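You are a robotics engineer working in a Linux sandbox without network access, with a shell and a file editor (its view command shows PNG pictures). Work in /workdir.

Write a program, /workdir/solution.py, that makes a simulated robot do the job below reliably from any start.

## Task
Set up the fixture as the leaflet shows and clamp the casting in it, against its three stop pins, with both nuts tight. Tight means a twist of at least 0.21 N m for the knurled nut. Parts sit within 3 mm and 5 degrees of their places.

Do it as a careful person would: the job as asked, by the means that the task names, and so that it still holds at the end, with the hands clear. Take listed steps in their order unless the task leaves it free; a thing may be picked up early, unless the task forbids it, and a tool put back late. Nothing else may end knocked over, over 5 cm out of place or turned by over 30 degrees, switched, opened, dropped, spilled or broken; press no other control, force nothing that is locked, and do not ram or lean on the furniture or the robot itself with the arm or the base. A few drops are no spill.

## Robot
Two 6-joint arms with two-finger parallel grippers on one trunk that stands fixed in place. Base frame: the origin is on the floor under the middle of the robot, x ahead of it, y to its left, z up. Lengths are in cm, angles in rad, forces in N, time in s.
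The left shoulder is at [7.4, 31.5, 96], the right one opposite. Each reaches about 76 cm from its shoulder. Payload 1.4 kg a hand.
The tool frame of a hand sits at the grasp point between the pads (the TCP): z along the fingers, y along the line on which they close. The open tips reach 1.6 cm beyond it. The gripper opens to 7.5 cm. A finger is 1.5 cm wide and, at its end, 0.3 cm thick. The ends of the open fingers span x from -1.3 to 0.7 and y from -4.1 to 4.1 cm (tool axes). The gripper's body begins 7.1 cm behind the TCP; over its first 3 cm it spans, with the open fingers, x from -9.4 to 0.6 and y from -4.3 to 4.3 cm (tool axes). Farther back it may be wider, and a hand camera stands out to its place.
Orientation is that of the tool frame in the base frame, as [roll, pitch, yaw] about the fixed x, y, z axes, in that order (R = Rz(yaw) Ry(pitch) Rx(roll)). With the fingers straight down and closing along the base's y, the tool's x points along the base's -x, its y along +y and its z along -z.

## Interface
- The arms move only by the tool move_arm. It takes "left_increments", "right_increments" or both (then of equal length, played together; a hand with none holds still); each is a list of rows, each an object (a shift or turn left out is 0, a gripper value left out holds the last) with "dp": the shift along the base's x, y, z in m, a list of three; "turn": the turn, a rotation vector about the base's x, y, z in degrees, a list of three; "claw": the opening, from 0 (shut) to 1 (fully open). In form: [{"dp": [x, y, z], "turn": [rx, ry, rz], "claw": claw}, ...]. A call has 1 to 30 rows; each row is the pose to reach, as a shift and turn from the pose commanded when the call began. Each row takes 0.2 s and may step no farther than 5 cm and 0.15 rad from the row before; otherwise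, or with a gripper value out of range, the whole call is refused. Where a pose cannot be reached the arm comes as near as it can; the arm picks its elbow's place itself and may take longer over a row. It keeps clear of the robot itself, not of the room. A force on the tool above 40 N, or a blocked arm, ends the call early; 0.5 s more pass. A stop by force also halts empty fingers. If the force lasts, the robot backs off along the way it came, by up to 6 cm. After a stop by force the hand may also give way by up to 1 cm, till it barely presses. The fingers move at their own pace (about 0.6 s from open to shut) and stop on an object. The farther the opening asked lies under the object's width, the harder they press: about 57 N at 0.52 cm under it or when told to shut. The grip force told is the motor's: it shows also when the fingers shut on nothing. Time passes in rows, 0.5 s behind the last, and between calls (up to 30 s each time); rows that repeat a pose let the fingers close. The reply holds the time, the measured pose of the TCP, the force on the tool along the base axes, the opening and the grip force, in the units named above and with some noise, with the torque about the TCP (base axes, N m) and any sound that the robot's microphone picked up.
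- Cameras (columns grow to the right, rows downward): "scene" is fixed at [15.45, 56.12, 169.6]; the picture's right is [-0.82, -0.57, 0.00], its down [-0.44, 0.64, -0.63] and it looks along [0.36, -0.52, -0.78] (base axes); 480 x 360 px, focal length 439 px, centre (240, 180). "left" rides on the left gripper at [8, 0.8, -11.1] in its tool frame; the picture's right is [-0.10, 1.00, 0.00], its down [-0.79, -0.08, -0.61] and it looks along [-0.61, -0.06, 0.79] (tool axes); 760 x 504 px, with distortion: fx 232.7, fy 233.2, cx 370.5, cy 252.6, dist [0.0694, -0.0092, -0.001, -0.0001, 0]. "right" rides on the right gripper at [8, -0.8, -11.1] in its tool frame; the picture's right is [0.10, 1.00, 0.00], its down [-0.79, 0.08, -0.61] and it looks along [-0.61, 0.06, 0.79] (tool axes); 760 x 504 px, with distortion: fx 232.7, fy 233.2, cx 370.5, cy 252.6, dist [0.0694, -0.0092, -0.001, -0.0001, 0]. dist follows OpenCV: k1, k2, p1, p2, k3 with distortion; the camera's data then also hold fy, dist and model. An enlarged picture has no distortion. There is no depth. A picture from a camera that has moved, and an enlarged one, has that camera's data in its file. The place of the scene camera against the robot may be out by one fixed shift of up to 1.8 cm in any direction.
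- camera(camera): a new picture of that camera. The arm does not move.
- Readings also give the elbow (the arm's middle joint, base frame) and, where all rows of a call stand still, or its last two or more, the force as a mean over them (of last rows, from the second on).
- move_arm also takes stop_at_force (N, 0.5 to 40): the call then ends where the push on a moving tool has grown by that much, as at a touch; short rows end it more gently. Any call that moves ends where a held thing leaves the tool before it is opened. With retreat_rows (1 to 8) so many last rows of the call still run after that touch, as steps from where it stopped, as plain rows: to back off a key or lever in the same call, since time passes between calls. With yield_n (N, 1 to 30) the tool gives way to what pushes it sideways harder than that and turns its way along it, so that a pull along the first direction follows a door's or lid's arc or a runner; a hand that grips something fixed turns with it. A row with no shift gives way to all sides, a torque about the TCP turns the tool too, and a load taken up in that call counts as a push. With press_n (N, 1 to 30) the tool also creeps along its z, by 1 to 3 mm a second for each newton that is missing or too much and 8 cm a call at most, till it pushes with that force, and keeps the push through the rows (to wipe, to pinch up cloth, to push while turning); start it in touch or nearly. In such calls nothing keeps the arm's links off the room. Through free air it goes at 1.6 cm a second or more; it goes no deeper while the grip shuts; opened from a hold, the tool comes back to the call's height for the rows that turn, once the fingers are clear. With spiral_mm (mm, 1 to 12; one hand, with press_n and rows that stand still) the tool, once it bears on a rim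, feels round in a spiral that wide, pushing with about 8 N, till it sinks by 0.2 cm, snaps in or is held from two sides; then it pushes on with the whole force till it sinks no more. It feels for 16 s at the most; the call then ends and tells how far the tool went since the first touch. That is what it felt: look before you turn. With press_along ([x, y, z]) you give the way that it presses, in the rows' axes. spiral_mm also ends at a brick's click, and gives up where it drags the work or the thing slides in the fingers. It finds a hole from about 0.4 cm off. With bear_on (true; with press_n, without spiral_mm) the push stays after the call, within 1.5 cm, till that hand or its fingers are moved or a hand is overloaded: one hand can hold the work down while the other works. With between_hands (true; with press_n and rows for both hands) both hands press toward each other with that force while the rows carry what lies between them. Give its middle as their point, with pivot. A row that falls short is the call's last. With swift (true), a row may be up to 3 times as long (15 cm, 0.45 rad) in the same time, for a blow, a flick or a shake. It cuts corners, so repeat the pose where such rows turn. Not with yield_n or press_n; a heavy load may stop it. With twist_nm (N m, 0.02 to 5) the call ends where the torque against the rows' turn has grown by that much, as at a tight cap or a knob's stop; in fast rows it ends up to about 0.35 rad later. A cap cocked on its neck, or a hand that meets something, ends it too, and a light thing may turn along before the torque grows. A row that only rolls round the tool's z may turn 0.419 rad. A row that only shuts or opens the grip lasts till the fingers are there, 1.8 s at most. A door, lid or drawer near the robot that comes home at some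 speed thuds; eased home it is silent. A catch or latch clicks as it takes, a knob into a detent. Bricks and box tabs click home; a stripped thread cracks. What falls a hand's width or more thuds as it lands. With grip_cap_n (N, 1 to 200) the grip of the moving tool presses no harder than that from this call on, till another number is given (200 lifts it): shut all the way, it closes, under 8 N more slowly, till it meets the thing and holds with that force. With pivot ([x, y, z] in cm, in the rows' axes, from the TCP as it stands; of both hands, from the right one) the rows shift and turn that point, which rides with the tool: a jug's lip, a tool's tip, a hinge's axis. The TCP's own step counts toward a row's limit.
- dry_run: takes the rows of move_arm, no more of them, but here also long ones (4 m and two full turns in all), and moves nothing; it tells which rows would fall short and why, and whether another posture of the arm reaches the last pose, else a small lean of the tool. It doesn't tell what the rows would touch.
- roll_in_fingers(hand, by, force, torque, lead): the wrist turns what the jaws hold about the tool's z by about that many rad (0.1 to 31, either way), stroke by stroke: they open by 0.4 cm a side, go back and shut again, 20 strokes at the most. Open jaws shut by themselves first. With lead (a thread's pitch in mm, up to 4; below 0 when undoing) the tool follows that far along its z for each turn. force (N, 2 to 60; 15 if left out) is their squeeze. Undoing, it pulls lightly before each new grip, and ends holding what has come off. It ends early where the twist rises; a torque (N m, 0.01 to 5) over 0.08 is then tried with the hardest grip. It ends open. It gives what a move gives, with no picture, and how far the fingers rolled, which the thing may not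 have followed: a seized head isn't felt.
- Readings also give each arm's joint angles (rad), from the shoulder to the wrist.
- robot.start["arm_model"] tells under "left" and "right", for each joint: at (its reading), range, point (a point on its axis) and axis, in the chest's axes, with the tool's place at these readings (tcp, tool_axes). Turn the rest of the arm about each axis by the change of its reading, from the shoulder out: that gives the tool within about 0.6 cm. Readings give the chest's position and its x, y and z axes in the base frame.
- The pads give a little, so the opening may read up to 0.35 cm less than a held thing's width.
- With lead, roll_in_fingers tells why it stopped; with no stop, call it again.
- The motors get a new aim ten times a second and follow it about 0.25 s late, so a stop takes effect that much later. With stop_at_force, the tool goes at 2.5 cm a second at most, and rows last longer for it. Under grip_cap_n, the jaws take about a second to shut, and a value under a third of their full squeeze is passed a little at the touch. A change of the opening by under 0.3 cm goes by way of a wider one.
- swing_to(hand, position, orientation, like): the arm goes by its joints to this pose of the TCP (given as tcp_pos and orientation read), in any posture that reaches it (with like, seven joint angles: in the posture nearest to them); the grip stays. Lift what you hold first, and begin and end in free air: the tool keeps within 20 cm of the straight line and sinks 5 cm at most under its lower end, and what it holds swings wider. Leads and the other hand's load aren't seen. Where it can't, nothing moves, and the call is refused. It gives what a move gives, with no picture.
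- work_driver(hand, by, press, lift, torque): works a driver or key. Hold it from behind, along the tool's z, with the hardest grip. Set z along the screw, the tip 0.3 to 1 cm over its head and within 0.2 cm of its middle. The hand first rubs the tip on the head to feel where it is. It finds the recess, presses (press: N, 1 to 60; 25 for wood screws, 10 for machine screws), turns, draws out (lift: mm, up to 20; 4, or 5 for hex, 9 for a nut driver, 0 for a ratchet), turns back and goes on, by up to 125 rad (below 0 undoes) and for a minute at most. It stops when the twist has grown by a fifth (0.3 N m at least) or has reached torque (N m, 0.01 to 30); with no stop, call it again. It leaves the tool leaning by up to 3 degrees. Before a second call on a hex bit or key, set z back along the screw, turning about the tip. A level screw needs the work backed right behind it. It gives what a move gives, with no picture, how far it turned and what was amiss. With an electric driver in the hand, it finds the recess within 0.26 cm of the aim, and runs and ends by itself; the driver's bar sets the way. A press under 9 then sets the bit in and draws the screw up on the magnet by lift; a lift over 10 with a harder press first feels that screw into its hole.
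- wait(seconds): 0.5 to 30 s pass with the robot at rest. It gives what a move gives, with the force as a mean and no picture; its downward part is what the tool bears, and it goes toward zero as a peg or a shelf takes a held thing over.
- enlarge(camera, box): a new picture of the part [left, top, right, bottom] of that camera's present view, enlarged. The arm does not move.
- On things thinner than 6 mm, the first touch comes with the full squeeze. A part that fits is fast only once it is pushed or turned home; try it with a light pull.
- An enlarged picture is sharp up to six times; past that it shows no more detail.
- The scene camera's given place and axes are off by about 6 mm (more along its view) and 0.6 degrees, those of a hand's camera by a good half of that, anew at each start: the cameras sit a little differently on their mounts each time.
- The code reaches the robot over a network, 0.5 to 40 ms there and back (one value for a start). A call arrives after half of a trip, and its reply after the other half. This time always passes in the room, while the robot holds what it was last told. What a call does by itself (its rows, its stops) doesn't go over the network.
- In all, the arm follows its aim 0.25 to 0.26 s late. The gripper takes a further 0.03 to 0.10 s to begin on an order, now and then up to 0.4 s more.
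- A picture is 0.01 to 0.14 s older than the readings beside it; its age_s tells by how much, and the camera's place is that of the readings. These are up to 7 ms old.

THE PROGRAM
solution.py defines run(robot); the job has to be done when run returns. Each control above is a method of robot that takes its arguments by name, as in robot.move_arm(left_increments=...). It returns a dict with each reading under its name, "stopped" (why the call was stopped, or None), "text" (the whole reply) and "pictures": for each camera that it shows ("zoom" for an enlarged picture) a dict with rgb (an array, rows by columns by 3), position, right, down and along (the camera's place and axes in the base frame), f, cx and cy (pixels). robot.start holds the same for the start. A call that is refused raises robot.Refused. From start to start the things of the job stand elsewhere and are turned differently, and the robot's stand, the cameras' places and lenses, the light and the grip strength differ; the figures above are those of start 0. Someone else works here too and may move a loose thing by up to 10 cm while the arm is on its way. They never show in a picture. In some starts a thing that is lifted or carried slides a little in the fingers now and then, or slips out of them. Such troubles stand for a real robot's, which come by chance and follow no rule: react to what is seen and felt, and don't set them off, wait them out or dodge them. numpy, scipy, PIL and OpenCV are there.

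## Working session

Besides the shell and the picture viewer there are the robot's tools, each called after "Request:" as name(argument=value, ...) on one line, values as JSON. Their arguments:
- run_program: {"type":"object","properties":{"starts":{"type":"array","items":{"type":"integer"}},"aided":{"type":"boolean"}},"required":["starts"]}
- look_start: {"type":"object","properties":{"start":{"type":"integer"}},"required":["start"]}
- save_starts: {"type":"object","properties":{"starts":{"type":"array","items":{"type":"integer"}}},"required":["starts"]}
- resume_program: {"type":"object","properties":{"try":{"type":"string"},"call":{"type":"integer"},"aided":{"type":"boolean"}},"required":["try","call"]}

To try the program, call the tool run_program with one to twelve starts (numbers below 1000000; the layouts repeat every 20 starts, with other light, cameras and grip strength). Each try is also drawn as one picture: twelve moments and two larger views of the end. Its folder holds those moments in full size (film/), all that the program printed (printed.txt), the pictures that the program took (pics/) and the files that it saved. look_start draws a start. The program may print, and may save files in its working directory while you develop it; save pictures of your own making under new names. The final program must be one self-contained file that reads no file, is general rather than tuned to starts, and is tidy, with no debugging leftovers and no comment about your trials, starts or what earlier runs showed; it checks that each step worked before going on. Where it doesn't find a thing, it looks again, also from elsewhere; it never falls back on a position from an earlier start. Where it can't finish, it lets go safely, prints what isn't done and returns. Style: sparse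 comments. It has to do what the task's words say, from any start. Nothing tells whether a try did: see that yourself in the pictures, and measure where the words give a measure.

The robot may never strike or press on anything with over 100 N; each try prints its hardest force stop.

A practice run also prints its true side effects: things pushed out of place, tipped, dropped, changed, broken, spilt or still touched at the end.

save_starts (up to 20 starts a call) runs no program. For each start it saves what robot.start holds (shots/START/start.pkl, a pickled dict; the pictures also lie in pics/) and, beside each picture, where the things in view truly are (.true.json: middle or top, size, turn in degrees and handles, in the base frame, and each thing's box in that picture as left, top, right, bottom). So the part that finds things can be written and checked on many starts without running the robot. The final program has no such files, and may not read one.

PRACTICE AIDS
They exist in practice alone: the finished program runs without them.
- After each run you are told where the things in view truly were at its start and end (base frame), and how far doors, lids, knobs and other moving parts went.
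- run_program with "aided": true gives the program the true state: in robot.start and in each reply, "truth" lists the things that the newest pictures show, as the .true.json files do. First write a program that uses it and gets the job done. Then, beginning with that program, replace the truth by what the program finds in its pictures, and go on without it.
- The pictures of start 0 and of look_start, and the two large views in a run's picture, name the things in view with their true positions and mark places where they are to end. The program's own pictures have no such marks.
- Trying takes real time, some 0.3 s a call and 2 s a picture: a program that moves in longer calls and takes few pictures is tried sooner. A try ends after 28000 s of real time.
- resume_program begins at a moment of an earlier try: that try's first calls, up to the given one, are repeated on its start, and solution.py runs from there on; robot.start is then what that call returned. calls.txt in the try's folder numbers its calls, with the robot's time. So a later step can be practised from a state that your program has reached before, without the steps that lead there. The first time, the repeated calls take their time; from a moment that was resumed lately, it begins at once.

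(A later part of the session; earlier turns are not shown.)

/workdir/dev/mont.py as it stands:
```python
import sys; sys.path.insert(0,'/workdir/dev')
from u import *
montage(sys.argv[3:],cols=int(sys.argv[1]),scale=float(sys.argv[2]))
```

```bash
cd /workdir; for s in 4 6; do echo == $s; cat runs/022_start$s/printed.txt | head; grep -E "STOPPED|TROUBLE|TEXT|INSPECT|PLAN|False" runs/022_start$s/dbg.txt | cut -c1-170; done
```

```text
== 4
020 PLAN rest pad [  1.25  22.76   0.00] [ 3.90  3.50  0.00] h-9 t32 o3.8 m0.80 h-13 t32 o3.8 m0.75 2.73
053 INSPECT rest pad True 0.79* 0.41 0.32 [-0.01  0.02 -0.03 -0.16 -0.16  0.00]
053 PLAN rest pad [  1.25  31.77   0.00] [ 0.00 -6.00  0.00] h2 t29 o3.8 m0.80 h-38 t29 o3.8 m0.69 2.28
075 INSPECT rest pad True 0.77* 0.58 0.21 [-0.02  0.02 -0.02 -0.11 -0.16  0.00]
075 PLAN rest pad [ 6.73 27.27 -0.00] [-3.90  3.50  0.00] h-3 t17 o3.8 m0.69 h-17 t17 o3.8 m0.37 4.77
097 INSPECT rest pad True 0.82* 0.67 0.26 [-0.01 -0.03 -0.07  0.18  0.13  0.00]
097 PLAN stop pin [ 1.27 18.25 -0.02] [ 5.79 -5.50  0.00] h-14 t41 o3.4 m0.80 h-49 t41 o3.4 m0.70 3.34
123 INSPECT stop pin True 0.85* 0.60 0.55 [ 0.01 -0.03  0.02 -0.56 -0.23  0.00]
123 PLAN stop pin [ 6.79 18.24 -0.02] [ 5.79  7.20  0.00] h-13 t29 o3.4 m0.80 h-39 t29 o3.4 m0.75 2.05
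149  reg l False 0.54 238 [ 0.00  0.00  0.00  0.00  0.00  0.00]
149  reg l False 0.54 238 [ 0.00  0.00  0.00  0.00  0.00  0.00]
149 INSPECT stop pin True 0.78* 0.51 0.48 [ 0.04 -0.11 -0.12 -0.40  0.04 -0.00]
149 PLAN stop pin [ 6.77 31.77 -0.02] [-2.00 -9.28  0.00] h2 t32 o3.4 m0.80 h-41 t32 o3.4 m0.80 2.1
173 INSPECT stop pin True 0.85* 0.52 0.44 [ 0.02 -0.03  0.01 -0.18 -0.15  0.00]
173 PLAN heel post [ 1.31 27.26 -0.02] [ 9.80  3.50  0.00] h-4 t41 o3.8 m0.80 h-10 t41 o3.8 m-0.12 3.64
194 INSPECT heel post True 0.71* 0.42 0.39 [-0.03 -0.01 -0.00 -0.29  0.06 -0.00]
194 PLAN heel post [ 6.82 22.75 -0.00] [-9.80  3.50  0.00] h-8 t32 o3.8 m0.80 h-6 t32 o3.8 m0.71 3.06
232 INSPECT heel post True 0.75* 0.55 0.44 [-0.04  0.01  0.00  0.12  0.67 -0.00]
233 PLAN casting [ -1.93 -30.12  -2.13] [-0.57 -4.30  1.38] h2 t23 o6.3 m0.79 h0 t23 o6.3 m0.71 0.42
258  reg r False 0.17 39 [ 0.00  0.00  0.00  0.00  0.00  0.00]
260  reg r False 0.2 43 [ 0.00  0.00  0.00  0.00  0.00  0.00]
264  reg r False 0.53 153 [ 0.00  0.00  0.00  0.00  0.00  0.00]
264 INSPECT casting True 0.87* 0.38 0.28 [ 0.00 -0.04 -0.07  0.17 -0.15 -0.48]
265 PLAN strap [  4.76 -38.09  -0.44] [-9.00 -6.00  0.00] h5 t20 o4.2 m0.76 h-50 t20 o4.2 m0.55 0.93
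285 PLAN strap [-9.02 -5.98 -0.03] [ 7.00  3.50  2.96] h-50 t38 o4.2 m0.78 h0 t38 o3.4 m0.63 0.93
311 INSPECT strap True 0.94* 0.92 0.37 [ 0.10 -0.01 -0.05  0.02 -0.16  0.26]
312 PLAN strap [  4.41 -42.91  -0.43] [-9.00 -6.00  0.00] h-1 t26 o4.2 m0.76 h110 t26 o3.4 m0.56 0.95
330 PLAN strap [-8.86 -6.17  0.09] [-7.00  3.50  2.96] h-70 t17 o4.2 m0.60 h0 t17 o4.2 m0.61 1.19
355 INSPECT strap True 0.84 0.85* 0.45 [-0.10  0.07  0.11 -0.13  0.68 -0.00]
355 PLAN washer [ 2.12 39.81 -1.20] [ 7.00  3.50  4.16] h11 t35 o4.3 m0.80 h-27 t35 o3.5 m0.07 3.78
374 INSPECT washer True 0.83* 0.43 0.31 [-0.07  0.07 -0.19 -0.14 -0.61 -0.00]
374 PLAN washer [ 7.50 39.82 -1.20] [-7.00  3.50  4.16] h10 t23 o4.3 m0.80 h-79 t23 o3.5 m0.18 4.49
397 INSPECT washer False 0.14 0.12 0.17* [ 0.04  0.02  0.96 -0.10  0.09  0.00]
421 INSPECT knurled nut False 0.36* 0.34 0.32 [-0.03  0.04 -0.07 -0.07 -0.56 -0.00]
432 INSPECT knurled nut False 0.38* 0.34 0.35 [ 0.00 -0.05 -0.08  0.02  0.06 -0.00]
443 INSPECT knurled nut False 0.42* 0.34 0.25 [-0.02 -0.01 -0.02  0.07 -0.07  0.00]
454 INSPECT knurled nut False 0.35* 0.35 0.27 [-0.03  0.00  0.02 -0.02 -0.53  0.00]
465  reg l False 0.8 40 [ 0.00  0.00  0.00  0.00  0.00  0.00]
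465 INSPECT knurled nut False 0.40* 0.35 0.25 [-0.03  0.09 -0.07 -0.15 -0.18 -0.00]
468 INSPECT knurled nut False 0.40* 0.34 0.30 [-0.02  0.10 -0.05 -0.48 -0.04  0.00]
471 INSPECT knurled nut False 0.32 0.38* 0.23 [ 0.01 -0.01  0.52 -0.03 -0.11  0.00]
474 INSPECT knurled nut False 0.34* 0.33 0.25 [ 0.01 -0.01  0.08 -0.53 -0.41  0.00]
477  reg l False 0.83 40 [ 0.00  0.00  0.00  0.00  0.00  0.00]
477 INSPECT knurled nut False 0.37* 0.37 0.28 [ 0.00 -0.00  0.03 -0.29  0.10 -0.00]
480 INSPECT knurled nut False 0.40 0.33* 0.27 [-0.01  0.05  0.49 -0.39 -0.22 -0.00]
483 INSPECT knurled nut False 0.41* 0.32 0.30 [-0.02  0.12 -0.03 -0.18  0.21  0.00]
486  reg l False 0.78 40 [ 0.00  0.00  0.00  0.00  0.00  0.00]
486  reg l False 0.78 40 [ 0.00  0.00  0.00  0.00  0.00  0.00]
486  reg l False 0.78 40 [ 0.00  0.00  0.00  0.00  0.00  0.00]
486 INSPECT knurled nut False 0.40 0.37* 0.28 [-0.00  0.06  0.52  0.04  0.13  0.00]
489 INSPECT knurled nut False 0.45 0.42* 0.31 [ 0.03 -0.06  0.48  0.10  0.24  0.00]
492 INSPECT knurled nut True 0.51* 0.38 0.36 [ 0.00 -0.03 -0.05  0.05  0.06  0.00]
495 INSPECT knurled nut False 0.43 0.40* 0.38 [ 0.00 -0.04  0.48  0.04  0.33  0.00]
498 INSPECT knurled nut False 0.45 0.42* 0.35 [-0.02 -0.08  0.48 -0.06  0.26  0.00]
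501 INSPECT knurled nut True 0.51* 0.40 0.35 [-0.00 -0.01 -0.10  0.31  0.30  0.00]
504 INSPECT knurled nut False 0.51 0.44* 0.35 [ 0.03 -0.05  0.51 -0.17  0.02 -0.00]
507 INSPECT knurled nut False 0.49* 0.44 0.39 [ 0.01 -0.05  0.00 -0.06 -0.07 -0.00]
510 INSPECT knurled nut False 0.43 0.48* 0.38 [ 0.04 -0.08  0.55 -0.35  0.28  0.00]
513 INSPECT knurled nut False 0.42* 0.35 0.35 [ 0.03 -0.03  0.07  0.16  0.17 -0.00]
516 INSPECT knurled nut False 0.36* 0.34 0.34 [ 0.04 -0.05  0.07 -0.26 -0.35 -0.00]
519 INSPECT knurled nut True 0.56* 0.40 0.37 [ 0.02 -0.05  0.15 -0.12 -0.07  0.00]
522 INSPECT knurled nut True 0.52* 0.40 0.37 [ 0.01 -0.03  0.10 -0.18 -0.18 -0.00]
525 INSPECT knurled nut False 0.47* 0.38 0.40 [ 0.02 -0.08  0.09 -0.23 -0.24  0.00]
528 INSPECT knurled nut True 0.51* 0.36 0.34 [ 0.03 -0.04  0.12  0.10  0.31 -0.00]
531 INSPECT knurled nut False 0.51 0.42* 0.41 [-0.02  0.04  0.57  0.16 -0.44  0.00]
534 INSPECT knurled nut False 0.46* 0.33 0.37 [-0.01  0.09  0.02 -0.41  0.42 -0.00]
537 INSPECT knurled nut False 0.43 0.39* 0.37 [-0.01  0.05  0.57  0.23  0.39  0.00]
538 STOPPED stopped in row 11 (left hand): the held thing left the tool; the commanded pose is now the measured one
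538   stroke 44 4.16 False -0.04 1.1 2.82 [ 4.30 -1.30  1.00] 35.43
561 INSPECT knurled nut False 0.45* 0.48 0.35 [ 0.01 -0.04  0.05  0.13 -0.73 -0.00]
581 INSPECT knurled nut True 0.79* 0.31 0.37 [ 0.06  0.01 -0.12  0.26 -0.24  0.00]
592 INSPECT knurled nut True 0.55* 0.55 0.32 [ 0.04 -0.03  0.19 -0.25  0.67 -0.00]
603 INSPECT knurled nut True 0.48 0.54* 0.37 [-0.01 -0.07  0.47  0.04 -0.11 -0.00]
614 INSPECT knurled nut True 0.54* 0.51 0.30 [ 0.06 -0.09 -0.01 -0.23  0.32  0.00]
615 STOPPED stopped in row 16 (left hand): the held thing left the tool; the commanded pose is now the measured one
615   stroke 15 5.12 False -0.03 0.1 2.76 [ 1.30 -0.10  0.30] 50.63
650 INSPECT knurled nut False 0.31 0.45* 0.40 [ 0.04  0.07  0.62  0.02 -0.12  0.00]
== 6
020 PLAN rest pad [ 1.30 22.83 -0.00] [ 3.90  3.50  0.00] h-9 t32 o3.8 m0.80 h-13 t32 o3.8 m0.75 3.11
043 INSPECT rest pad True 0.78* 0.52 0.35 [-0.02  0.02 -0.01  0.17 -0.31  0.00]
043 PLAN rest pad [ 1.30 31.86 -0.01] [ 0.00 -6.00  0.00] h1 t32 o3.8 m0.80 h-38 t32 o3.8 m0.80 2.61
064 INSPECT rest pad True 0.79* 0.40 0.22 [-0.04  0.03 -0.01 -0.06  0.27 -0.00]
064 PLAN rest pad [  6.76  27.34   0.00] [-3.90  3.50  0.00] h-3 t17 o3.8 m0.10 h-17 t17 o3.8 m0.37 4.49
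114 INSPECT rest pad True 0.80* 0.75 0.18 [-0.02 -0.02 -0.04  0.13  0.34 -0.00]
114 PLAN stop pin [ 1.32 18.32 -0.01] [ 5.79 -5.50  0.00] h-14 t44 o3.4 m0.80 h-49 t44 o3.4 m0.75 3.66
136 INSPECT stop pin True 0.87* 0.55 0.50 [ 0.04 -0.06 -0.00  0.02  0.02  0.00]
136 PLAN stop pin [ 6.85 18.30 -0.02] [ 5.79  7.20  0.00] h-13 t29 o3.4 m0.80 h-9 t29 o2.6 m0.69 1.8
169 INSPECT stop pin True 0.82* 0.56 0.44 [ 0.13 -0.00 -0.06 -0.21 -0.63 -0.00]
169 PLAN stop pin [ 6.85 31.85 -0.01] [-2.00 -9.28  0.00] h1 t35 o3.4 m0.80 h-41 t35 o3.4 m0.80 2.12
190 INSPECT stop pin True 0.88* 0.54 0.46 [ 0.04 -0.04 -0.01 -0.18 -0.13  0.00]
190 PLAN heel post [  1.39  27.33   0.00] [ 9.80  3.50  0.00] h-4 t44 o3.8 m0.80 h-10 t44 o3.8 m-0.19 3.18
217 INSPECT heel post True 0.66* 0.44 0.44 [ 0.03 -0.02 -0.04 -0.13  0.06 -0.00]
217 PLAN heel post [ 6.90 22.82 -0.00] [-9.80  3.50  0.00] h-8 t32 o3.8 m0.80 h-5 t32 o3.8 m0.71 3.19
235 INSPECT heel post True 0.70* 0.53 0.42 [ 0.03 -0.01 -0.06  0.05  0.68 -0.00]
236 PLAN casting [ -1.90 -29.88  -2.13] [-0.57 -4.30  1.38] h2 t17 o6.3 m0.80 h0 t17 o6.3 m0.71 0.37
254  reg r False 0.22 58 [ 0.00  0.00  0.00  0.00  0.00  0.00]
256  reg r False 0.18 47 [ 0.00  0.00  0.00  0.00  0.00  0.00]
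260  reg r False 0.43 140 [ 0.00  0.00  0.00  0.00  0.00  0.00]
260  reg r False 0.47 154 [ 0.00  0.00  0.00  0.00  0.00  0.00]
260  reg r False 0.49 167 [ 0.00  0.00  0.00  0.00  0.00  0.00]
260 INSPECT casting True 0.58* 0.34 0.34 [-0.13  0.11  0.05  0.89  0.09  0.51]
261 PLAN strap [  4.83 -36.76  -0.43] [-9.00 -6.00  0.00] h-1 t17 o4.2 m0.78 h-50 t17 o3.4 m0.55 0.85
270  reg r False 0.48 90 [ 0.00  0.00  0.00  0.00  0.00  0.00]
270  reg r False 0.47 89 [ 0.00  0.00  0.00  0.00  0.00  0.00]
277 PLAN strap [-9.09 -5.91  0.01] [ 7.00  3.50  2.96] h-50 t38 o4.2 m0.78 h0 t38 o3.4 m0.58 0.79
316 INSPECT strap True 0.89 0.91* 0.20 [ 0.16 -0.00 -0.12  0.38 -0.33 -0.26]
317 PLAN strap [  4.51 -43.69  -0.43] [-9.00 -6.00  0.00] h9 t11 o4.2 m0.65 h110 t11 o4.2 m0.57 0.85
337 PLAN strap [-9.25 -6.19 -0.31] [-7.00  3.50  2.96] h-70 t17 o4.2 m0.65 h0 t17 o4.2 m0.61 1.07
359 INSPECT strap True 0.77 0.81* 0.35 [-0.03  0.03  0.04  0.07  0.19 -0.15]
359 PLAN washer [ 1.43 39.60 -0.21] [ 7.00  3.50  4.16] h10 t38 o4.3 m0.80 h-26 t38 o3.5 m0.06 3.42
381 INSPECT washer True 0.82* 0.44 0.24 [-0.01 -0.00 -0.03 -0.16 -0.69  0.00]
384 PLAN washer [ 7.74 39.95 -1.19] [-7.00  3.50  4.16] h10 t23 o4.3 m0.78 h-78 t23 o3.5 m0.17 3.8
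418 INSPECT washer True 0.49 0.57* 0.26 [-0.01 -0.04  0.11  0.87 -0.46  0.00]
435  reg l False 0.78 35 [ 0.00  0.00  0.00  0.00  0.00  0.00]
435  reg l False 0.73 33 [ 0.00  0.00  0.00  0.00  0.00  0.00]
435  reg l False 0.83 38 [ 0.00  0.00  0.00  0.00  0.00  0.00]
438 INSPECT knurled nut False 0.12* 0.10 0.09 [-0.01  0.00  0.02 -0.07  0.14  0.00]
449 INSPECT knurled nut False 0.09* 0.10 0.06 [ 0.01 -0.04 -0.05  0.00 -0.17 -0.00]
460 INSPECT knurled nut False 0.12* 0.06 0.19 [-0.01  0.03 -0.02  0.07  0.11 -0.00]
471 INSPECT knurled nut False 0.12* 0.13 0.12 [ 0.01  0.00  0.07 -0.05  0.02 -0.00]
482 INSPECT knurled nut False 0.09* 0.11 0.12 [-0.01  0.02 -0.14  0.08 -0.02 -0.00]
489 INSPECT knurled nut False 0.09* 0.13 0.10 [-0.00 -0.00 -0.13  0.00 -0.10 -0.00]
492 INSPECT knurled nut False 0.11* 0.13 0.11 [-0.01 -0.02 -0.03 -0.13  0.09 -0.00]
495 INSPECT knurled nut False 0.10* 0.11 0.11 [ 0.01 -0.04 -0.08 -0.04 -0.10 -0.00]
498 INSPECT knurled nut False 0.08* 0.12 0.09 [ 0.01 -0.03  0.03 -0.06  0.04 -0.00]
501 INSPECT knurled nut False 0.12* 0.11 0.08 [-0.01  0.03 -0.02 -0.11 -0.01 -0.00]
504 INSPECT knurled nut False 0.11* 0.10 0.07 [-0.00 -0.01  0.01 -0.02 -0.02  0.00]
507 INSPECT knurled nut False 0.11* 0.12 0.14 [-0.00  0.00  0.04 -0.04  0.02  0.00]
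510 INSPECT knurled nut False 0.12* 0.12 0.08 [ 0.00 -0.00  0.07  0.01  0.05 -0.00]
513 INSPECT knurled nut False 0.10* 0.12 0.12 [ 0.00 -0.01  0.09  0.01  0.07 -0.00]
516 INSPECT knurled nut False 0.18* 0.13 0.11 [-0.00  0.02 -0.02 -0.10  0.05  0.00]
519 INSPECT knurled nut False 0.14* 0.08 0.09 [ 0.00 -0.01 -0.01  0.06 -0.03  0.00]
522 INSPECT knurled nut False 0.16* 0.15 0.08 [ 0.00  0.01  0.02 -0.10  0.01  0.00]
525 INSPECT knurled nut False 0.13* 0.13 0.13 [ 0.00 -0.01  0.04 -0.02  0.08 -0.00]
528  reg l False 0.75 30 [ 0.00  0.00  0.00  0.00  0.00  0.00]
528  reg l False 0.75 30 [ 0.00  0.00  0.00  0.00  0.00  0.00]
528  reg l False 0.74 28 [ 0.00  0.00  0.00  0.00  0.00  0.00]
528 INSPECT knurled nut False 0.14* 0.14 0.15 [-0.00 -0.00  0.15 -0.02  0.09  0.00]
531 INSPECT knurled nut False 0.24* 0.15 0.12 [ 0.01 -0.06 -0.07  0.29  0.22  0.00]
534 INSPECT knurled nut False 0.19* 0.16 0.13 [ 0.00 -0.02 -0.09  0.01  0.02  0.00]
537  reg l False 0.65 17 [ 0.00  0.00  0.00  0.00  0.00  0.00]
537  reg l False 0.65 17 [ 0.00  0.00  0.00  0.00  0.00  0.00]
537  reg l False 0.65 17 [ 0.00  0.00  0.00  0.00  0.00  0.00]
537 INSPECT knurled nut False 0.15* 0.14 0.07 [ 0.00 -0.02  0.02  0.08  0.09 -0.00]
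538 STOPPED stopped in row 10 (left hand): the held thing left the tool; the commanded pose is now the measured one
538   stroke 39 4.36 False -0.05 0.3 2.77 [ 2.00 -0.60  0.80] 29.71
549 TEXT left hand out of reach, approached as far as the arm can: row 1 (row 1: the arm is stretched; short by 0.9 cm and 0.017 rad)
570 INSPECT knurled nut False 0.15* 0.14 0.12 [-0.00 -0.01  0.04  0.03  0.04 -0.00]
588  reg l False 0.44 127 [ 0.00  0.00  0.00  0.00  0.00  0.00]
588  reg l False 0.46 130 [ 0.00  0.00  0.00  0.00  0.00  0.00]
598 INSPECT knurled nut False 0.24* 0.23 0.20 [-0.02  0.04 -0.02 -0.07 -0.14 -0.00]
599 TEXT heard: thud, thud
609 INSPECT knurled nut False 0.21* 0.19 0.16 [-0.06  0.05 -0.10  0.06 -0.23 -0.00]
620 INSPECT knurled nut False 0.29* 0.25 0.22 [-0.01  0.02 -0.07  0.13 -0.12 -0.00]
631 INSPECT knurled nut False 0.23 0.28* 0.23 [-0.04  0.04  0.38  0.22 -0.41 -0.00]
634 INSPECT knurled nut False 0.26 0.28* 0.25 [-0.01 -0.03  0.41  0.09 -0.19 -0.00]
637 INSPECT knurled nut False 0.25* 0.22 0.20 [ 0.02 -0.10 -0.04  0.15  0.07 -0.00]
640 INSPECT knurled nut False 0.26 0.23* 0.18 [-0.02 -0.01  0.35  0.15 -0.07 -0.00]
643 INSPECT knurled nut False 0.25* 0.20 0.16 [ 0.01 -0.07 -0.03 -0.04 -0.09  0.00]
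646 INSPECT knurled nut False 0.28* 0.30 0.20 [ 0.06 -0.15  0.05  0.17 -0.15 -0.00]
649 INSPECT knurled nut False 0.31 0.24* 0.20 [ 0.04 -0.15  0.49  0.02  0.00  0.00]
652 INSPECT knurled nut False 0.31* 0.26 0.22 [ 0.05 -0.07  0.07  0.04  0.10  0.00]
655 INSPECT knurled nut False 0.26* 0.21 0.18 [ 0.04 -0.06  0.10 -0.11  0.10  0.00]
658 INSPECT knurled nut False 0.37 0.28* 0.30 [ 0.05 -0.06  0.54  0.17  0.09  0.00]
661 INSPECT knurled nut False 0.34* 0.22 0.29 [ 0.09 -0.13  0.15 -0.02  0.27 -0.00]
664 INSPECT knurled nut False 0.31* 0.33 0.31 [ 0.04 -0.05  0.05  0.31 -0.07 -0.00]
667 INSPECT knurled nut False 0.24* 0.23 0.20 [ 0.08 -0.09  0.14  0.08  0.09  0.00]
670 INSPECT knurled nut False 0.29* 0.21 0.20 [ 0.02 -0.04 -0.06  0.28  0.05  0.00]
673 INSPECT knurled nut False 0.25* 0.21 0.29 [ 0.01 -0.01 -0.08  0.03 -0.11  0.00]
676 INSPECT knurled nut False 0.27* 0.27 0.24 [ 0.00 -0.00 -0.07  0.02  0.02 -0.00]
679 INSPECT knurled nut False 0.30* 0.27 0.31 [-0.02  0.02 -0.10  0.01 -0.17 -0.00]
682 INSPECT knurled nut False 0.26* 0.28 0.21 [-0.02  0.01 -0.09  0.11 -0.15 -0.00]
685 INSPECT knurled nut False 0.28* 0.28 0.24 [-0.02  0.03 -0.05 -0.11 -0.13  0.00]
688 INSPECT knurled nut False 0.17 0.30* 0.22 [ 0.05 -0.10  0.56 -0.05  0.09  0.00]
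691 INSPECT knurled nut False 0.33* 0.32 0.26 [ 0.00 -0.05 -0.02  0.06 -0.10 -0.00]
694 INSPECT knurled nut False 0.33* 0.23 0.26 [-0.00 -0.01 -0.04 -0.19  0.09 -0.00]
697 INSPECT knurled nut False 0.19* 0.23 0.28 [-0.00  0.00  0.04 -0.05 -0.07  0.00]
700 INSPECT knurled nut False 0.33* 0.25 0.21 [-0.03  0.05 -0.03  0.04 -0.01 -0.00]
703 INSPECT knurled nut False 0.28* 0.29 0.20 [ 0.01  0.05  0.05 -0.08  0.14 -0.00]
706 INSPECT knurled nut False 0.26* 0.27 0.25 [-0.00  0.03  0.01 -0.05  0.17  0.00]
709 INSPECT knurled nut False 0.30* 0.26 0.24 [ 0.02 -0.00  0.13 -0.05 -0.10 -0.00]
712 INSPECT knurled nut False 0.28* 0.29 0.26 [ 0.04  0.03  0.11 -0.07  0.26 -0.00]
715 INSPECT knurled nut False 0.30* 0.29 0.31 [ 0.03  0.01  0.18  0.05  0.09 -0.00]
718 INSPECT knurled nut False 0.33* 0.24 0.23 [ 0.00  0.05  0.20 -0.16  0.17  0.00]
721 INSPECT knurled nut False 0.31* 0.26 0.17 [-0.03  0.10  0.03 -0.26  0.07 -0.00]
724 INSPECT knurled nut False 0.37* 0.33 0.26 [-0.01  0.01 -0.03 -0.01 -0.22 -0.00]
727 INSPECT knurled nut False 0.34* 0.25 0.28 [ 0.03 -0.01  0.03  0.13  0.07  0.00]
730 INSPECT knurled nut False 0.38* 0.35 0.22 [ 0.01  0.01  0.06  0.14 -0.10 -0.00]
731 STOPPED stopped in row 13 (left hand): the torque grew by the amount asked; the commanded pose is now the measured one
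731   stroke 48 3.25 False 0.33 19.4 2.8 [-2.90  1.60 -0.10] 70.18
755 INSPECT knurled nut False 0.36* 0.33 0.32 [ 0.02 -0.18 -0.04 -0.13 -0.14 -0.00]
```

View /workdir/runs/022_start4/film.png

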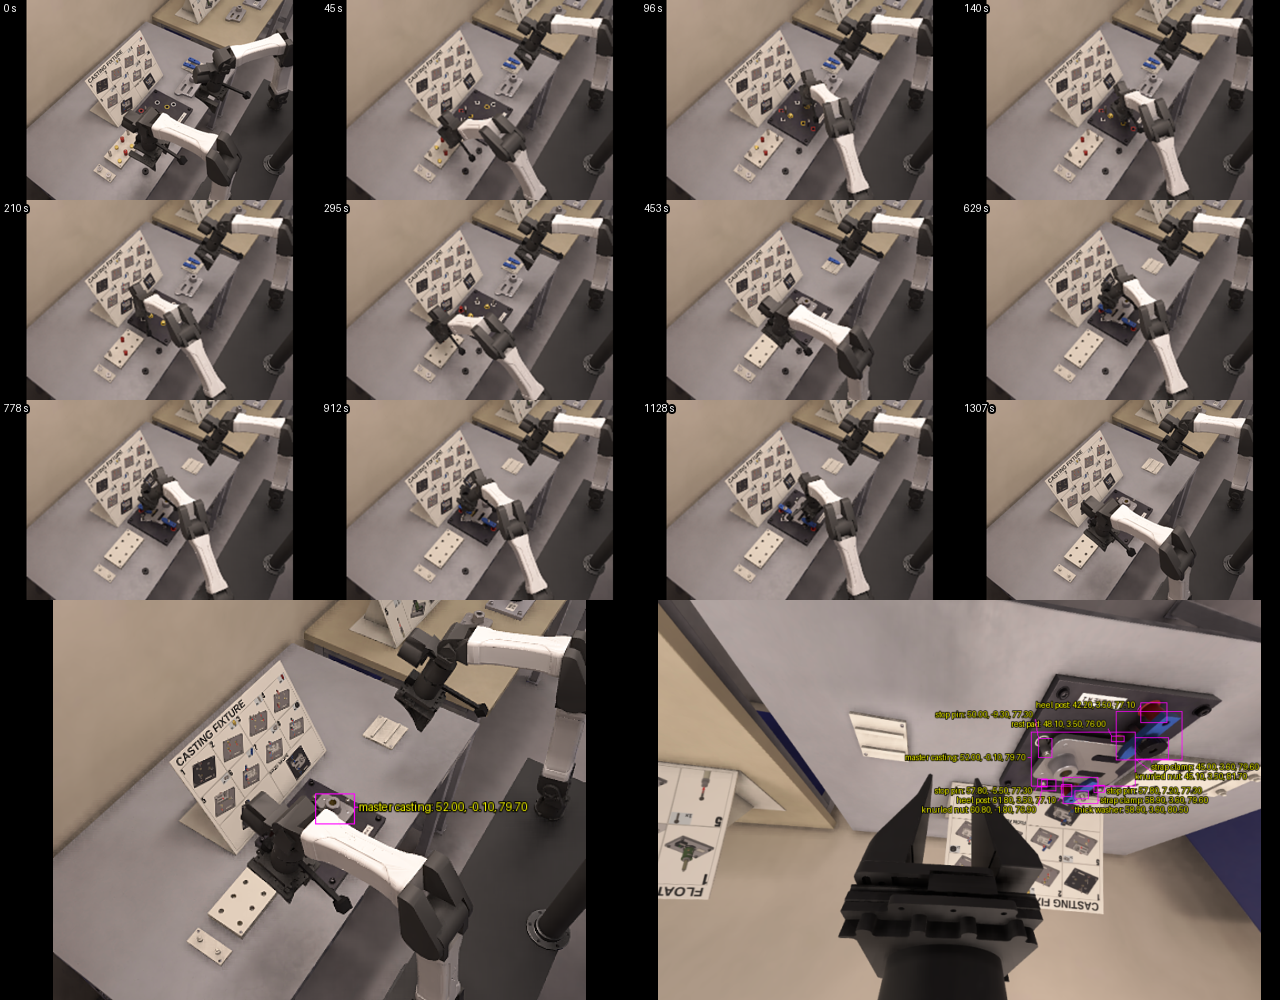

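```bash
cd /workdir; awk '$1>=355 && $1<=445' runs/022_start4/dbg.txt | cut -c1-175 | grep -v "fr \[" 
```

```text
355  reg l True 0.94 290 [ 0.04  0.02 -0.04  0.06 -0.01  0.01]
355 INSPECT strap True 0.84 0.85* 0.45 [-0.10  0.07  0.11 -0.13  0.68 -0.00]
355 PLAN washer [ 2.12 39.81 -1.20] [ 7.00  3.50  4.16] h11 t35 o4.3 m0.80 h-27 t35 o3.5 m0.07 3.78
357  again washer True 0.54* 0.41 0.26 [-0.27 -0.13  0.57  1.08  0.78 -0.00]
359  again washer True 0.54* [-0.40  0.20  0.15 -0.34  1.09  0.00]
360   nudge [-0.45  0.07 -0.65] -> [ 0.00  0.04 -0.07] [-0.40 -0.50 -0.10]
361   grip 0 2.15 58.2 [-0.05  0.07 -0.07  0.21  0.13  0.16]
362   go [-0.03  0.01 -0.31  0.00  0.44 -0.09] F [-1.10  0.50 -2.40]
364  reg l True 0.62 87 [-0.15  0.03 -0.05  0.13  0.33 -0.53]
364  held True 0.96* [-0.13 -0.01 -0.08 -0.10 -0.31  0.07] at [ 6.82  3.33  9.10] 0.26 -38.14
365   go [ 0.07 -0.12  0.00  0.04 -0.05 -0.11] F [ 0.40  0.30  1.20]
366  reg l True 0.95 97 [ 0.14  0.03  0.05 -0.06 -0.26  0.06]
366  held True 0.68* [-0.00  0.02  0.01 -0.14 -0.12  0.09] at [ 7.09  3.66  6.79] 0.39 -37.47
367   nudge [-0.09 -0.16 -0.19] -> [ 0.06 -0.05 -0.03] [ 0.40  0.10  0.10]
368   nudge [ 0.06 -0.05 -0.03] -> [ 0.03 -0.04 -0.02] [ 0.50  0.10 -0.30]
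369   go [ 0.09 -0.18  0.21 -0.16 -0.20  0.05] F [-7.30  2.20  1.60]
369   lift 1.73 [-0.09  0.19]
369   lift 1.73 [-0.09  0.19]
370   go [ 0.08 -0.10  0.11  0.07 -0.31  0.03] F [-1.50  1.60  4.80]
370   lift -0.01 [-0.09  0.10]
372   grip 3.5 3.56 0.0 [-0.00 -0.00  0.02 -0.03 -0.02 -0.01]
373   go [-0.03  0.03 -0.12  0.17  0.35  0.00] F [-1.00  0.50 -2.00]
374  reg l True 0.7 130 [-0.03  0.03 -0.07 -0.05  0.15 -0.04]
374 INSPECT washer True 0.83* 0.43 0.31 [-0.07  0.07 -0.19 -0.14 -0.61 -0.00]
374 PLAN washer [ 7.50 39.82 -1.20] [-7.00  3.50  4.16] h10 t23 o4.3 m0.80 h-79 t23 o3.5 m0.18 4.49
376  again washer True 0.56* 0.37 0.31 [-0.66 -0.07  0.37  1.18  1.04  0.00]
378  again washer True 0.59* [-0.16  0.11  0.24 -0.25  0.97  0.00]
379   nudge [-0.12  0.03  0.02] -> [ 0.15  0.03 -0.09] [ 0.30 -0.70  0.40]
380   nudge [ 0.15  0.03 -0.09] -> [-0.28 -0.09 -0.16] [ 0.00  0.20 -0.00]
381   nudge [-0.28 -0.09 -0.16] -> [-0.22  0.03 -0.12] [ 0.40  0.10  0.10]
382   nudge [-0.22  0.03 -0.12] -> [-0.12 -0.00 -0.16] [ 0.20 -0.10  0.20]
383   nudge [-0.12 -0.00 -0.16] -> [-0.09 -0.01 -0.08] [ 0.20 -0.20  0.30]
384   grip 0 2.16 58.0 [ 0.01  0.00 -0.02  0.02 -0.06  0.00]
385   go [-0.01 -0.03  0.03 -0.07 -0.24 -0.04] F [-1.20 -0.50 -1.20]
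387  reg l True 0.74 149 [-0.04 -0.48 -0.34 -0.37 -0.01  0.45]
387  held True 0.86* [-0.05 -0.01 -0.04  0.18 -0.18 -0.08] at [-7.03  2.80  8.49] 0.77 -88.24
388   go [-0.01 -0.03  0.04 -0.06 -0.30 -0.19] F [-0.30 -0.50  2.00]
389  reg l True 0.86 166 [ 0.06 -0.02  0.05 -0.12 -0.06  0.09]
389  held True 0.59* [ 0.02  0.00 -0.02  0.21  0.06 -0.09] at [-6.94  3.54  6.77] 0.47 -88.46
390   nudge [-0.06 -0.04 -0.17] -> [ 0.04 -0.06  0.10] [-0.10 -0.80 -0.20]
391   go [ 0.18 -0.33  0.39 -0.57 -0.51 -0.22] F [ 3.80 -1.70  2.00]
391   lift 1.55 [-0.20  0.34]
391   lift 1.55 [-0.20  0.34]
392   go [ 0.01 -0.19 -1.32 -0.19  0.04 -0.08] F [  1.70   0.80  10.10]
392   lift 1.42 [-0.01  0.20]
393   lift 1.46 [-0.03  0.12]
395   grip 3.5 3.58 0.0 [ 0.08 -0.06  0.02 -0.17 -0.25 -0.00]
396   go [ 0.03 -0.01 -0.04  0.06  0.17  0.10] F [ 0.90 -0.40 -2.10]
397  reg l True 0.7 219 [-0.01  0.02 -0.04  0.16 -0.00  0.07]
397 INSPECT washer False 0.14 0.12 0.17* [ 0.04  0.02  0.96 -0.10  0.09  0.00]
397 STROKES 44 23.37 -76.63
399  again knurled nut True 0.69* 0.37 0.29 [-0.30 -0.30 -0.19  0.82  1.01  0.00]
401  again knurled nut True 0.68* [-0.07  0.12 -0.07 -1.01 -0.13  0.00]
402   nudge [ 0.17  0.01 -0.53] -> [ 0.16 -0.03  0.08] [-0.20  0.00 -0.10]
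403   nudge [ 0.16 -0.03  0.08] -> [-0.10  0.06 -0.11] [-0.00  0.70  0.00]
404   grip 0 2.81 57.8 [-0.05  0.01 -0.02  0.11  0.03 -0.24]
405   go [ 0.08 -0.03 -0.03 -0.17 -0.12  0.13] F [ 0.80  0.40 -3.20]
407  reg l True 0.77 82 [-0.03  0.41  0.45  1.14  0.07 -0.47]
407  held True 0.66* 0.68 0.71 [-0.04  0.01 -0.00  0.09 -0.17 -0.08] at [ 6.84  4.07  8.99] 1.2 18.15
408   go [ 0.33 -0.18  0.45 -0.42 -1.05  0.35] F [-1.80  1.10  1.20]
409  reg l True 0.89 82 [ 0.05  0.06  0.01 -0.19 -0.02  0.15]
409  held True 0.78* [-0.02  0.01  0.03 -0.03 -0.04  0.04] at [ 6.73  3.76  6.29] 1.03 18.54
410   nudge [ 0.27 -0.26  0.31] -> [ 0.14 -0.09  0.16] [ 0.10 -0.70  0.40]
411   nudge [ 0.14 -0.09  0.16] -> [ 0.11 -0.07  0.19] [ 0.20 -0.60  0.40]
412   nudge [ 0.11 -0.07  0.19] -> [ 0.08 -0.04  0.10] [ 0.20 -0.50  0.40]
413   nudge [ 0.08 -0.04  0.10] -> [ 0.03  0.02  0.09] [ 0.30 -0.40  0.50]
414  reg l True 0.92 92 [-0.02 -0.00 -0.04 -0.02  0.08 -0.03]
414  held True 0.72* [-0.02  0.00  0.02  0.01  0.00 -0.00] at [ 6.98  3.48  6.46] 0.62 18.16
415   go [ 0.03  0.05 -0.09  0.32 -0.09  0.26] F [ 0.00  0.40  4.60]
415   lift 0.61 [-0.03 -0.06]
416   lift 0.62 [ 0.02 -0.04]
417   lift 0.55 [-0.09  0.02]
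418  reg l True 0.84 51 [ 0.13 -0.11 -0.09 -0.79  0.01 -0.07]
418  held True 0.78* [-0.00 -0.01  0.00  0.03 -0.07 -0.02] at [ 7.03  3.37  6.05] 0.52 -56.21
420   back [-0.17  0.10 -0.40  0.44  0.14 -0.10] -0.03
421  reg l True 0.88 65 [-0.12  0.14  0.19  0.72  0.10 -0.05]
421 INSPECT knurled nut False 0.36* 0.34 0.32 [-0.03  0.04 -0.07 -0.07 -0.56 -0.00]
422   stroke 0 5.58 True 0.12 0.1 2.82 [-8.60  1.60 -0.20] 0.07
423   back [-0.06  0.04 -0.45  0.27  0.02  0.21] -0.14
424   stroke 1 5.55 True 0.18 0.0 2.79 [-11.40   2.30  -0.60] 0.41
425   back [ 0.05  0.04 -0.13  0.28  0.16  0.03] -0.1
426   stroke 2 5.51 True 0.18 0.1 2.8 [-8.80  1.90 -1.20] 0.91
427   back [-0.12 -0.02  0.02  0.08 -0.09  0.21] -0.16
428   stroke 3 5.48 True 0.11 0.1 2.81 [-5.80  1.30 -0.40] 0.74
429   back [-0.09  0.11 -0.29  0.25  0.45 -0.14] -0.05
430   stroke 4 5.44 True 0.16 0.0 2.82 [-9.60  1.70 -0.70] 1.17
431   back [ 0.03  0.03  0.09  0.01  0.07 -0.04] -0.15
432  reg l True 0.8 44 [-0.29 -0.23  0.22  0.10  0.02  0.11]
432 INSPECT knurled nut False 0.38* 0.34 0.35 [ 0.00 -0.05 -0.08  0.02  0.06 -0.00]
433   stroke 5 5.41 True 0.11 0.1 2.82 [-7.60  1.70 -0.30] 0.39
434   back [-0.07 -0.09  0.07 -0.06 -0.06  0.20] -0.07
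435   stroke 6 5.37 True 0.13 0.1 2.8 [-9.50  2.00  0.40] 0.34
436   back [ 0.05 -0.00 -0.03  0.02  0.07 -0.01] -0.13
437   stroke 7 5.34 True 0.13 0.0 2.81 [-7.10  1.30  0.30] 0.84
438   back [ 0.12 -0.02  0.18 -0.26 -0.35  0.02] -0.14
439   stroke 8 5.3 True 0.14 0.1 2.8 [-8.70  1.20 -0.20] -0.13
440   back [-0.05 -0.04 -0.00 -0.20 -0.07 -0.11] -0.1
441   stroke 9 5.27 True 0.08 0.1 2.8 [-0.50  0.40 -0.20] 0.29
442   back [-0.12  0.06 -0.21  0.16  0.09 -0.17] -0.14
443  reg l True 0.84 47 [ 0.25  0.21 -0.13 -0.12 -0.04 -0.03]
443 INSPECT knurled nut False 0.42* 0.34 0.25 [-0.02 -0.01 -0.02  0.07 -0.07  0.00]
444   stroke 10 5.23 True 0.04 0.2 2.81 [-2.40  0.40 -1.00] 0.58
445   back [ 0.02  0.10 -0.28 -0.02  0.37  0.52] -0.17
```

```bash
cd /workdir; grep -E "stroke|tighten|STROKES" runs/022_start4/dbg.txt | cut -c1-120; awk '$1>=561 && $1<=585' runs/022_start4/dbg.txt | cut -c1-175 | grep -v "fr \["
```

```text
397 STROKES 44 23.37 -76.63
422   stroke 0 5.58 True 0.12 0.1 2.82 [-8.60  1.60 -0.20] 0.07
424   stroke 1 5.55 True 0.18 0.0 2.79 [-11.40   2.30  -0.60] 0.41
426   stroke 2 5.51 True 0.18 0.1 2.8 [-8.80  1.90 -1.20] 0.91
428   stroke 3 5.48 True 0.11 0.1 2.81 [-5.80  1.30 -0.40] 0.74
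430   stroke 4 5.44 True 0.16 0.0 2.82 [-9.60  1.70 -0.70] 1.17
433   stroke 5 5.41 True 0.11 0.1 2.82 [-7.60  1.70 -0.30] 0.39
435   stroke 6 5.37 True 0.13 0.1 2.8 [-9.50  2.00  0.40] 0.34
437   stroke 7 5.34 True 0.13 0.0 2.81 [-7.10  1.30  0.30] 0.84
439   stroke 8 5.3 True 0.14 0.1 2.8 [-8.70  1.20 -0.20] -0.13
441   stroke 9 5.27 True 0.08 0.1 2.8 [-0.50  0.40 -0.20] 0.29
444   stroke 10 5.23 True 0.04 0.2 2.81 [-2.40  0.40 -1.00] 0.58
446   stroke 11 5.2 True 0.18 0.1 2.82 [-8.90  1.40 -0.40] 0.27
448   stroke 12 5.16 True 0.13 0.0 2.8 [-8.60  3.00 -0.10] 0.42
450   stroke 13 5.13 True 0.14 0.1 2.81 [-8.50  3.80  0.60] 0.42
452   stroke 14 5.09 True 0.2 0.1 2.8 [-10.50   1.00   0.30] 0.73
455   stroke 15 5.06 True 0.14 0.0 2.77 [-4.80  1.10 -0.20] 0.68
457   stroke 16 5.02 True 0.17 0.0 2.82 [-8.20  2.30 -0.30] 0.22
459   stroke 17 4.99 True 0.15 0.0 2.81 [-8.70  1.20 -1.10] 0.81
461   stroke 18 4.95 True 0.19 0.0 2.79 [-11.00   3.30   0.30] 0.42
463   stroke 19 4.92 True 0.13 0.1 2.8 [-8.00  1.40 -0.20] 0.41
466   stroke 20 4.89 True 0.16 0.0 2.77 [-7.10  2.10  0.10] 0.44
469   stroke 21 4.85 True 0.21 0.0 2.8 [-11.90   3.60  -1.10] 0.54
472   stroke 22 4.82 True 0.15 0.1 2.77 [-8.60  1.40 -1.40] 1.3
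475   stroke 23 4.78 True 0.21 0.0 2.79 [-13.20   2.40   0.30] 0.3
478   stroke 24 4.75 True 0.17 0.0 2.78 [-10.00   3.30  -0.40] 0.46
481   stroke 25 4.71 True 0.13 0.0 2.83 [-9.20  2.50  0.20] 0.61
484   stroke 26 4.68 True 0.17 0.0 2.81 [-12.10   3.70   1.60] 0.87
487   stroke 27 4.64 True 0.14 0.0 2.8 [-11.10   1.60   0.30] 0.48
490   stroke 28 4.61 True 0.19 0.0 2.8 [-8.00  2.10  0.50] 0.57
493   stroke 29 4.55 True 0.19 0.0 2.78 [-11.90   2.60   0.10] 1.0
496   stroke 30 4.51 True 0.05 0.2 2.8 [-4.80  0.40  0.30] 0.59
499   stroke 31 4.48 True 0.07 0.7 2.83 [-5.90 -0.10  0.60] 1.08
502   stroke 32 4.39 True 0.08 0.6 2.84 [-8.40  1.50  1.00] 0.67
505   stroke 33 4.36 True 0.12 0.5 2.83 [-9.90  2.50  0.90] 1.82
508   stroke 34 4.32 True 0.09 0.4 2.84 [-13.10   2.80   1.00] 1.0
511   stroke 35 4.29 True 0.08 0.8 2.84 [-8.60  1.80  1.10] 1.43
514   stroke 36 4.25 True 0.1 0.6 2.83 [-9.70  2.80  2.30] 0.82
517   stroke 37 4.22 True 0.04 0.5 2.84 [-8.80  1.80  1.10] -0.0
520   stroke 38 4.26 True 0.08 0.4 2.84 [-10.00   1.40  -0.20] 0.97
523   stroke 39 4.27 True 0.06 1.0 2.76 [-11.40   1.20   0.80] 1.85
526   stroke 40 4.24 True 0.05 0.3 2.75 [-8.80  1.10  0.50] 1.23
529   stroke 41 4.27 True 0.05 0.5 2.76 [-9.70  1.90  0.70] 1.34
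532   stroke 42 4.23 True 0.14 0.9 2.76 [-14.00   3.10   1.30] 1.89
535   stroke 43 4.2 True 0.12 0.6 2.76 [-10.00   1.30   1.10] 1.77
538   stroke 44 4.16 False -0.04 1.1 2.82 [ 4.30 -1.30  1.00] 35.43
545   tighten 0 0.06 [ 0.00  0.03  0.00] [ 5.90 -5.30  0.20] -0.04
547   tighten 10 0.13 [-0.06 -0.04  0.09] [ 4.70 -4.10 -0.10] -0.27
549   tighten 20 0.2 [ 0.00 -0.03  0.15] [ 5.20 -4.10  0.60] -0.41
551   tighten 30 0.2 [-0.06 -0.05  0.16] [ 4.30 -3.50  0.80] -0.86
553   tighten 40 0.33 [-0.08 -0.13  0.31] [ 2.30 -2.20 -0.40] -0.94
555   tighten 50 0.32 [-0.01 -0.22  0.27] [ 4.90 -3.70  0.60] -1.75
557   tighten 50 0.32 [-0.06 -0.18  0.27] [ 4.80 -3.90  0.00] -2.28
561 STROKES 11 35.85 -104.15
582   stroke 0 5.52 True 0.06 6.3 2.88 [-3.00  2.70  1.20] -0.08
584   stroke 1 5.47 True 0.08 9.5 2.97 [-4.00  2.80  0.00] 0.42
586   stroke 2 5.42 True 0.05 10.5 2.95 [-2.30  1.50  0.00] 0.39
588   stroke 3 5.37 True 0.03 6.8 2.9 [-4.20  1.80  0.00] 0.2
590   stroke 4 5.33 True 0.04 9.7 2.93 [-1.30  1.70  2.00] 0.57
593   stroke 5 5.37 True 0.05 9.4 2.96 [ 5.40 -2.20 -0.30] 0.84
595   stroke 6 5.32 True 0.05 7.2 2.89 [ 1.50  2.00  0.70] 0.9
597   stroke 7 5.27 True 0.08 9.2 2.94 [-2.20  3.70  1.30] 1.18
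599   stroke 8 5.23 True 0.1 6.6 2.85 [-1.30  2.90  1.00] 0.42
601   stroke 9 5.18 True 0.04 10.0 2.96 [ 1.50  1.70 -0.30] 0.54
604   stroke 10 5.37 True 0.14 7.2 2.89 [-3.40  4.30  1.20] 0.85
606   stroke 11 5.32 True 0.11 5.9 2.86 [-1.20  3.30  1.50] 0.76
608   stroke 12 5.27 True 0.11 6.8 2.87 [-2.30  3.90  0.10] 0.4
610   stroke 13 5.22 True 0.16 4.6 2.9 [-3.10  5.30  0.30] 0.84
612   stroke 14 5.17 True 0.17 6.4 2.88 [-4.10  5.40  0.10] 0.77
615   stroke 15 5.12 False -0.03 0.1 2.76 [ 1.30 -0.10  0.30] 50.63
634   tighten 0 0.09 [ 0.35  0.32  0.07] [ 5.60 -4.10  1.50] 1.33
636   tighten 10 0.11 [ 0.36  0.33  0.09] [ 5.50 -4.10  1.70] 0.77
638   tighten 20 0.19 [ 0.32  0.30  0.17] [ 5.60 -3.40  1.70] 0.01
640   tighten 30 0.17 [ 0.39  0.33  0.15] [ 5.30 -4.70  2.40] -1.43
642   tighten 40 0.17 [ 0.38  0.30  0.15] [ 5.60 -4.40  1.60] -3.39
644   tighten 50 0.29 [ 0.34  0.30  0.27] [ 4.70 -3.90  2.70] -5.57
646   tighten 50 0.27 [ 0.22  0.15  0.26] [ 2.70 -1.60  0.70] -7.49
561  reg l True 0.89 73 [-0.01 -0.09 -0.02  0.23 -0.16 -0.22]
561 INSPECT knurled nut False 0.45* 0.48 0.35 [ 0.01 -0.04  0.05  0.13 -0.73 -0.00]
561 STROKES 11 35.85 -104.15
562   go [ 0.06 -0.05  0.11  0.27  0.73  0.32] F [-0.50  0.60 -3.70]
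565  again knurled nut True 0.70* 0.38 [-0.47 -0.20 -0.05 -0.17  0.45 -0.00]
567  again knurled nut True 0.81* [ 0.09  0.06 -0.05  0.45 -0.41  0.00]
568   nudge [-0.25  0.16 -0.61] -> [-0.12  0.00  0.10] [-0.60 -0.10  0.10]
569   grip 0 2.89 57.8 [ 0.15  0.00 -0.02  0.01 -0.30 -0.00]
570   go [-0.38  0.03 -0.14  0.04  0.61  0.00] F [ 0.00  0.40 -2.00]
572  reg l True 0.72 202 [ 0.42  0.12 -0.20  0.07 -0.05  0.14]
572  held True 0.83* 0.83 0.76 [ 0.00 -0.01  0.02  0.02 -0.17 -0.01] at [-6.65  3.48  8.46] 0.4 3.57
573   go [-0.17  0.10 -0.05  0.25  0.45  0.06] F [ 3.60 -2.10  0.20]
574  reg l True 0.99 203 [ 0.07  0.13 -0.03  0.16  0.03  0.10]
574  held True 0.80* [ 0.01 -0.01  0.01 -0.02 -0.36  0.01] at [-6.76  3.51  6.76] 0.79 3.6
575   nudge [-0.24 -0.01 -0.16] -> [-0.06  0.02 -0.07] [ 0.20  0.30  0.00]
576   go [-0.11  0.00  0.75 -0.09  0.07 -0.23] F [-0.20 -0.20  0.60]
576   lift -0.23 [ 0.11  0.00]
576   lift -0.23 [ 0.11  0.00]
577   lift -0.2 [-0.03 -0.12]
578  reg l True 0.93 112 [ 0.09  0.05 -0.00 -0.07 -0.10  0.17]
578  held True 0.82* [ 0.00  0.00 -0.01  0.13 -0.26 -0.02] at [-6.93  3.43  5.39] 0.64 -100.85
580   back [-0.16  0.07 -0.08  0.30  0.25  0.38] -0.07
581  reg l True 0.94 151 [-0.09 -0.10  0.07  0.01  0.11 -0.21]
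581 INSPECT knurled nut True 0.79* 0.31 0.37 [ 0.06  0.01 -0.12  0.26 -0.24  0.00]
582   stroke 0 5.52 True 0.06 6.3 2.88 [-3.00  2.70  1.20] -0.08
583   back [-0.12  0.01  0.12 -0.01  0.00  0.05] -0.03
584   stroke 1 5.47 True 0.08 9.5 2.97 [-4.00  2.80  0.00] 0.42
585   back [-0.11  0.04 -0.14  0.15  0.29  0.10] -0.05
```

```bash
cd /workdir/runs/022_start4; python3 ../../dev/mont.py 3 0.7 o_378.jpg o_389.jpg o_397.jpg o_414.jpg o_418.jpg o_421.jpg; cat ../../dev/u.py | head -30
```

```text
import numpy as np, json, glob, cv2, pickle
from PIL import Image
def load(f):
    c=json.load(open(f[:-4]+'.json'))
    c={k:(np.array(v) if isinstance(v,list) else v) for k,v in c.items()}
    c['rgb']=np.array(Image.open(f).convert('RGB'))
    return c
def ray(c,u,v):
    if 'dist' in c:
        K=np.array([[c['f'],0,c['cx']],[0,c.get('fy',c['f']),c['cy']],[0,0,1]])
        x,y=cv2.undistortPoints(np.array([[[u,v]]],float),K,np.array(c['dist']))[0,0]
    else: x,y=(u-c['cx'])/c['f'],(v-c['cy'])/c.get('fy',c['f'])
    return c['right']*x+c['down']*y+c['along']
def onz(c,u,v,z):
    d=ray(c,u,v); return c['position']+d*(z-c['position'][2])/d[2]
def montage(fs,out='/tmp/m.png',cols=4,scale=1):
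    ims=[Image.open(f).convert('RGB') if isinstance(f,str) else Image.fromarray(f) for f in fs]
    w=int(max(i.width for i in ims)*scale);h=int(max(i.height for i in ims)*scale)
    W=Image.new('RGB',(w*min(cols,len(ims)),h*((len(ims)+cols-1)//cols)))
    for k,i in enumerate(ims): W.paste(i.resize((int(i.width*scale),int(i.height*scale)),Image.LANCZOS),((k%cols)*w,(k//cols)*h))
    W.save(out)
def proj(c,P):
    d=np.asarray(P,float)-c['position']
    z=d@c['along'];x=d@c['right']/z;y=d@c['down']/z
    if 'dist' in c:
        k1,k2,p1,p2,k3=c['dist'];r=x*x+y*y;s=1+k1*r+k2*r*r
        x,y=x*s+2*p1*x*y+p2*(r+2*x*x),y*s+p1*(r+2*y*y)+2*p2*x*y
    return np.stack([c['cx']+c['f']*x,c['cy']+c.get('fy',c['f'])*y],-1)
def ortho(c,x0,x1,y0,y1,z,s):
    X,Y=np.meshgrid(np.arange(x1,x0,-1/s),np.arange(y1,y0,-1/s),indexing='ij')
```

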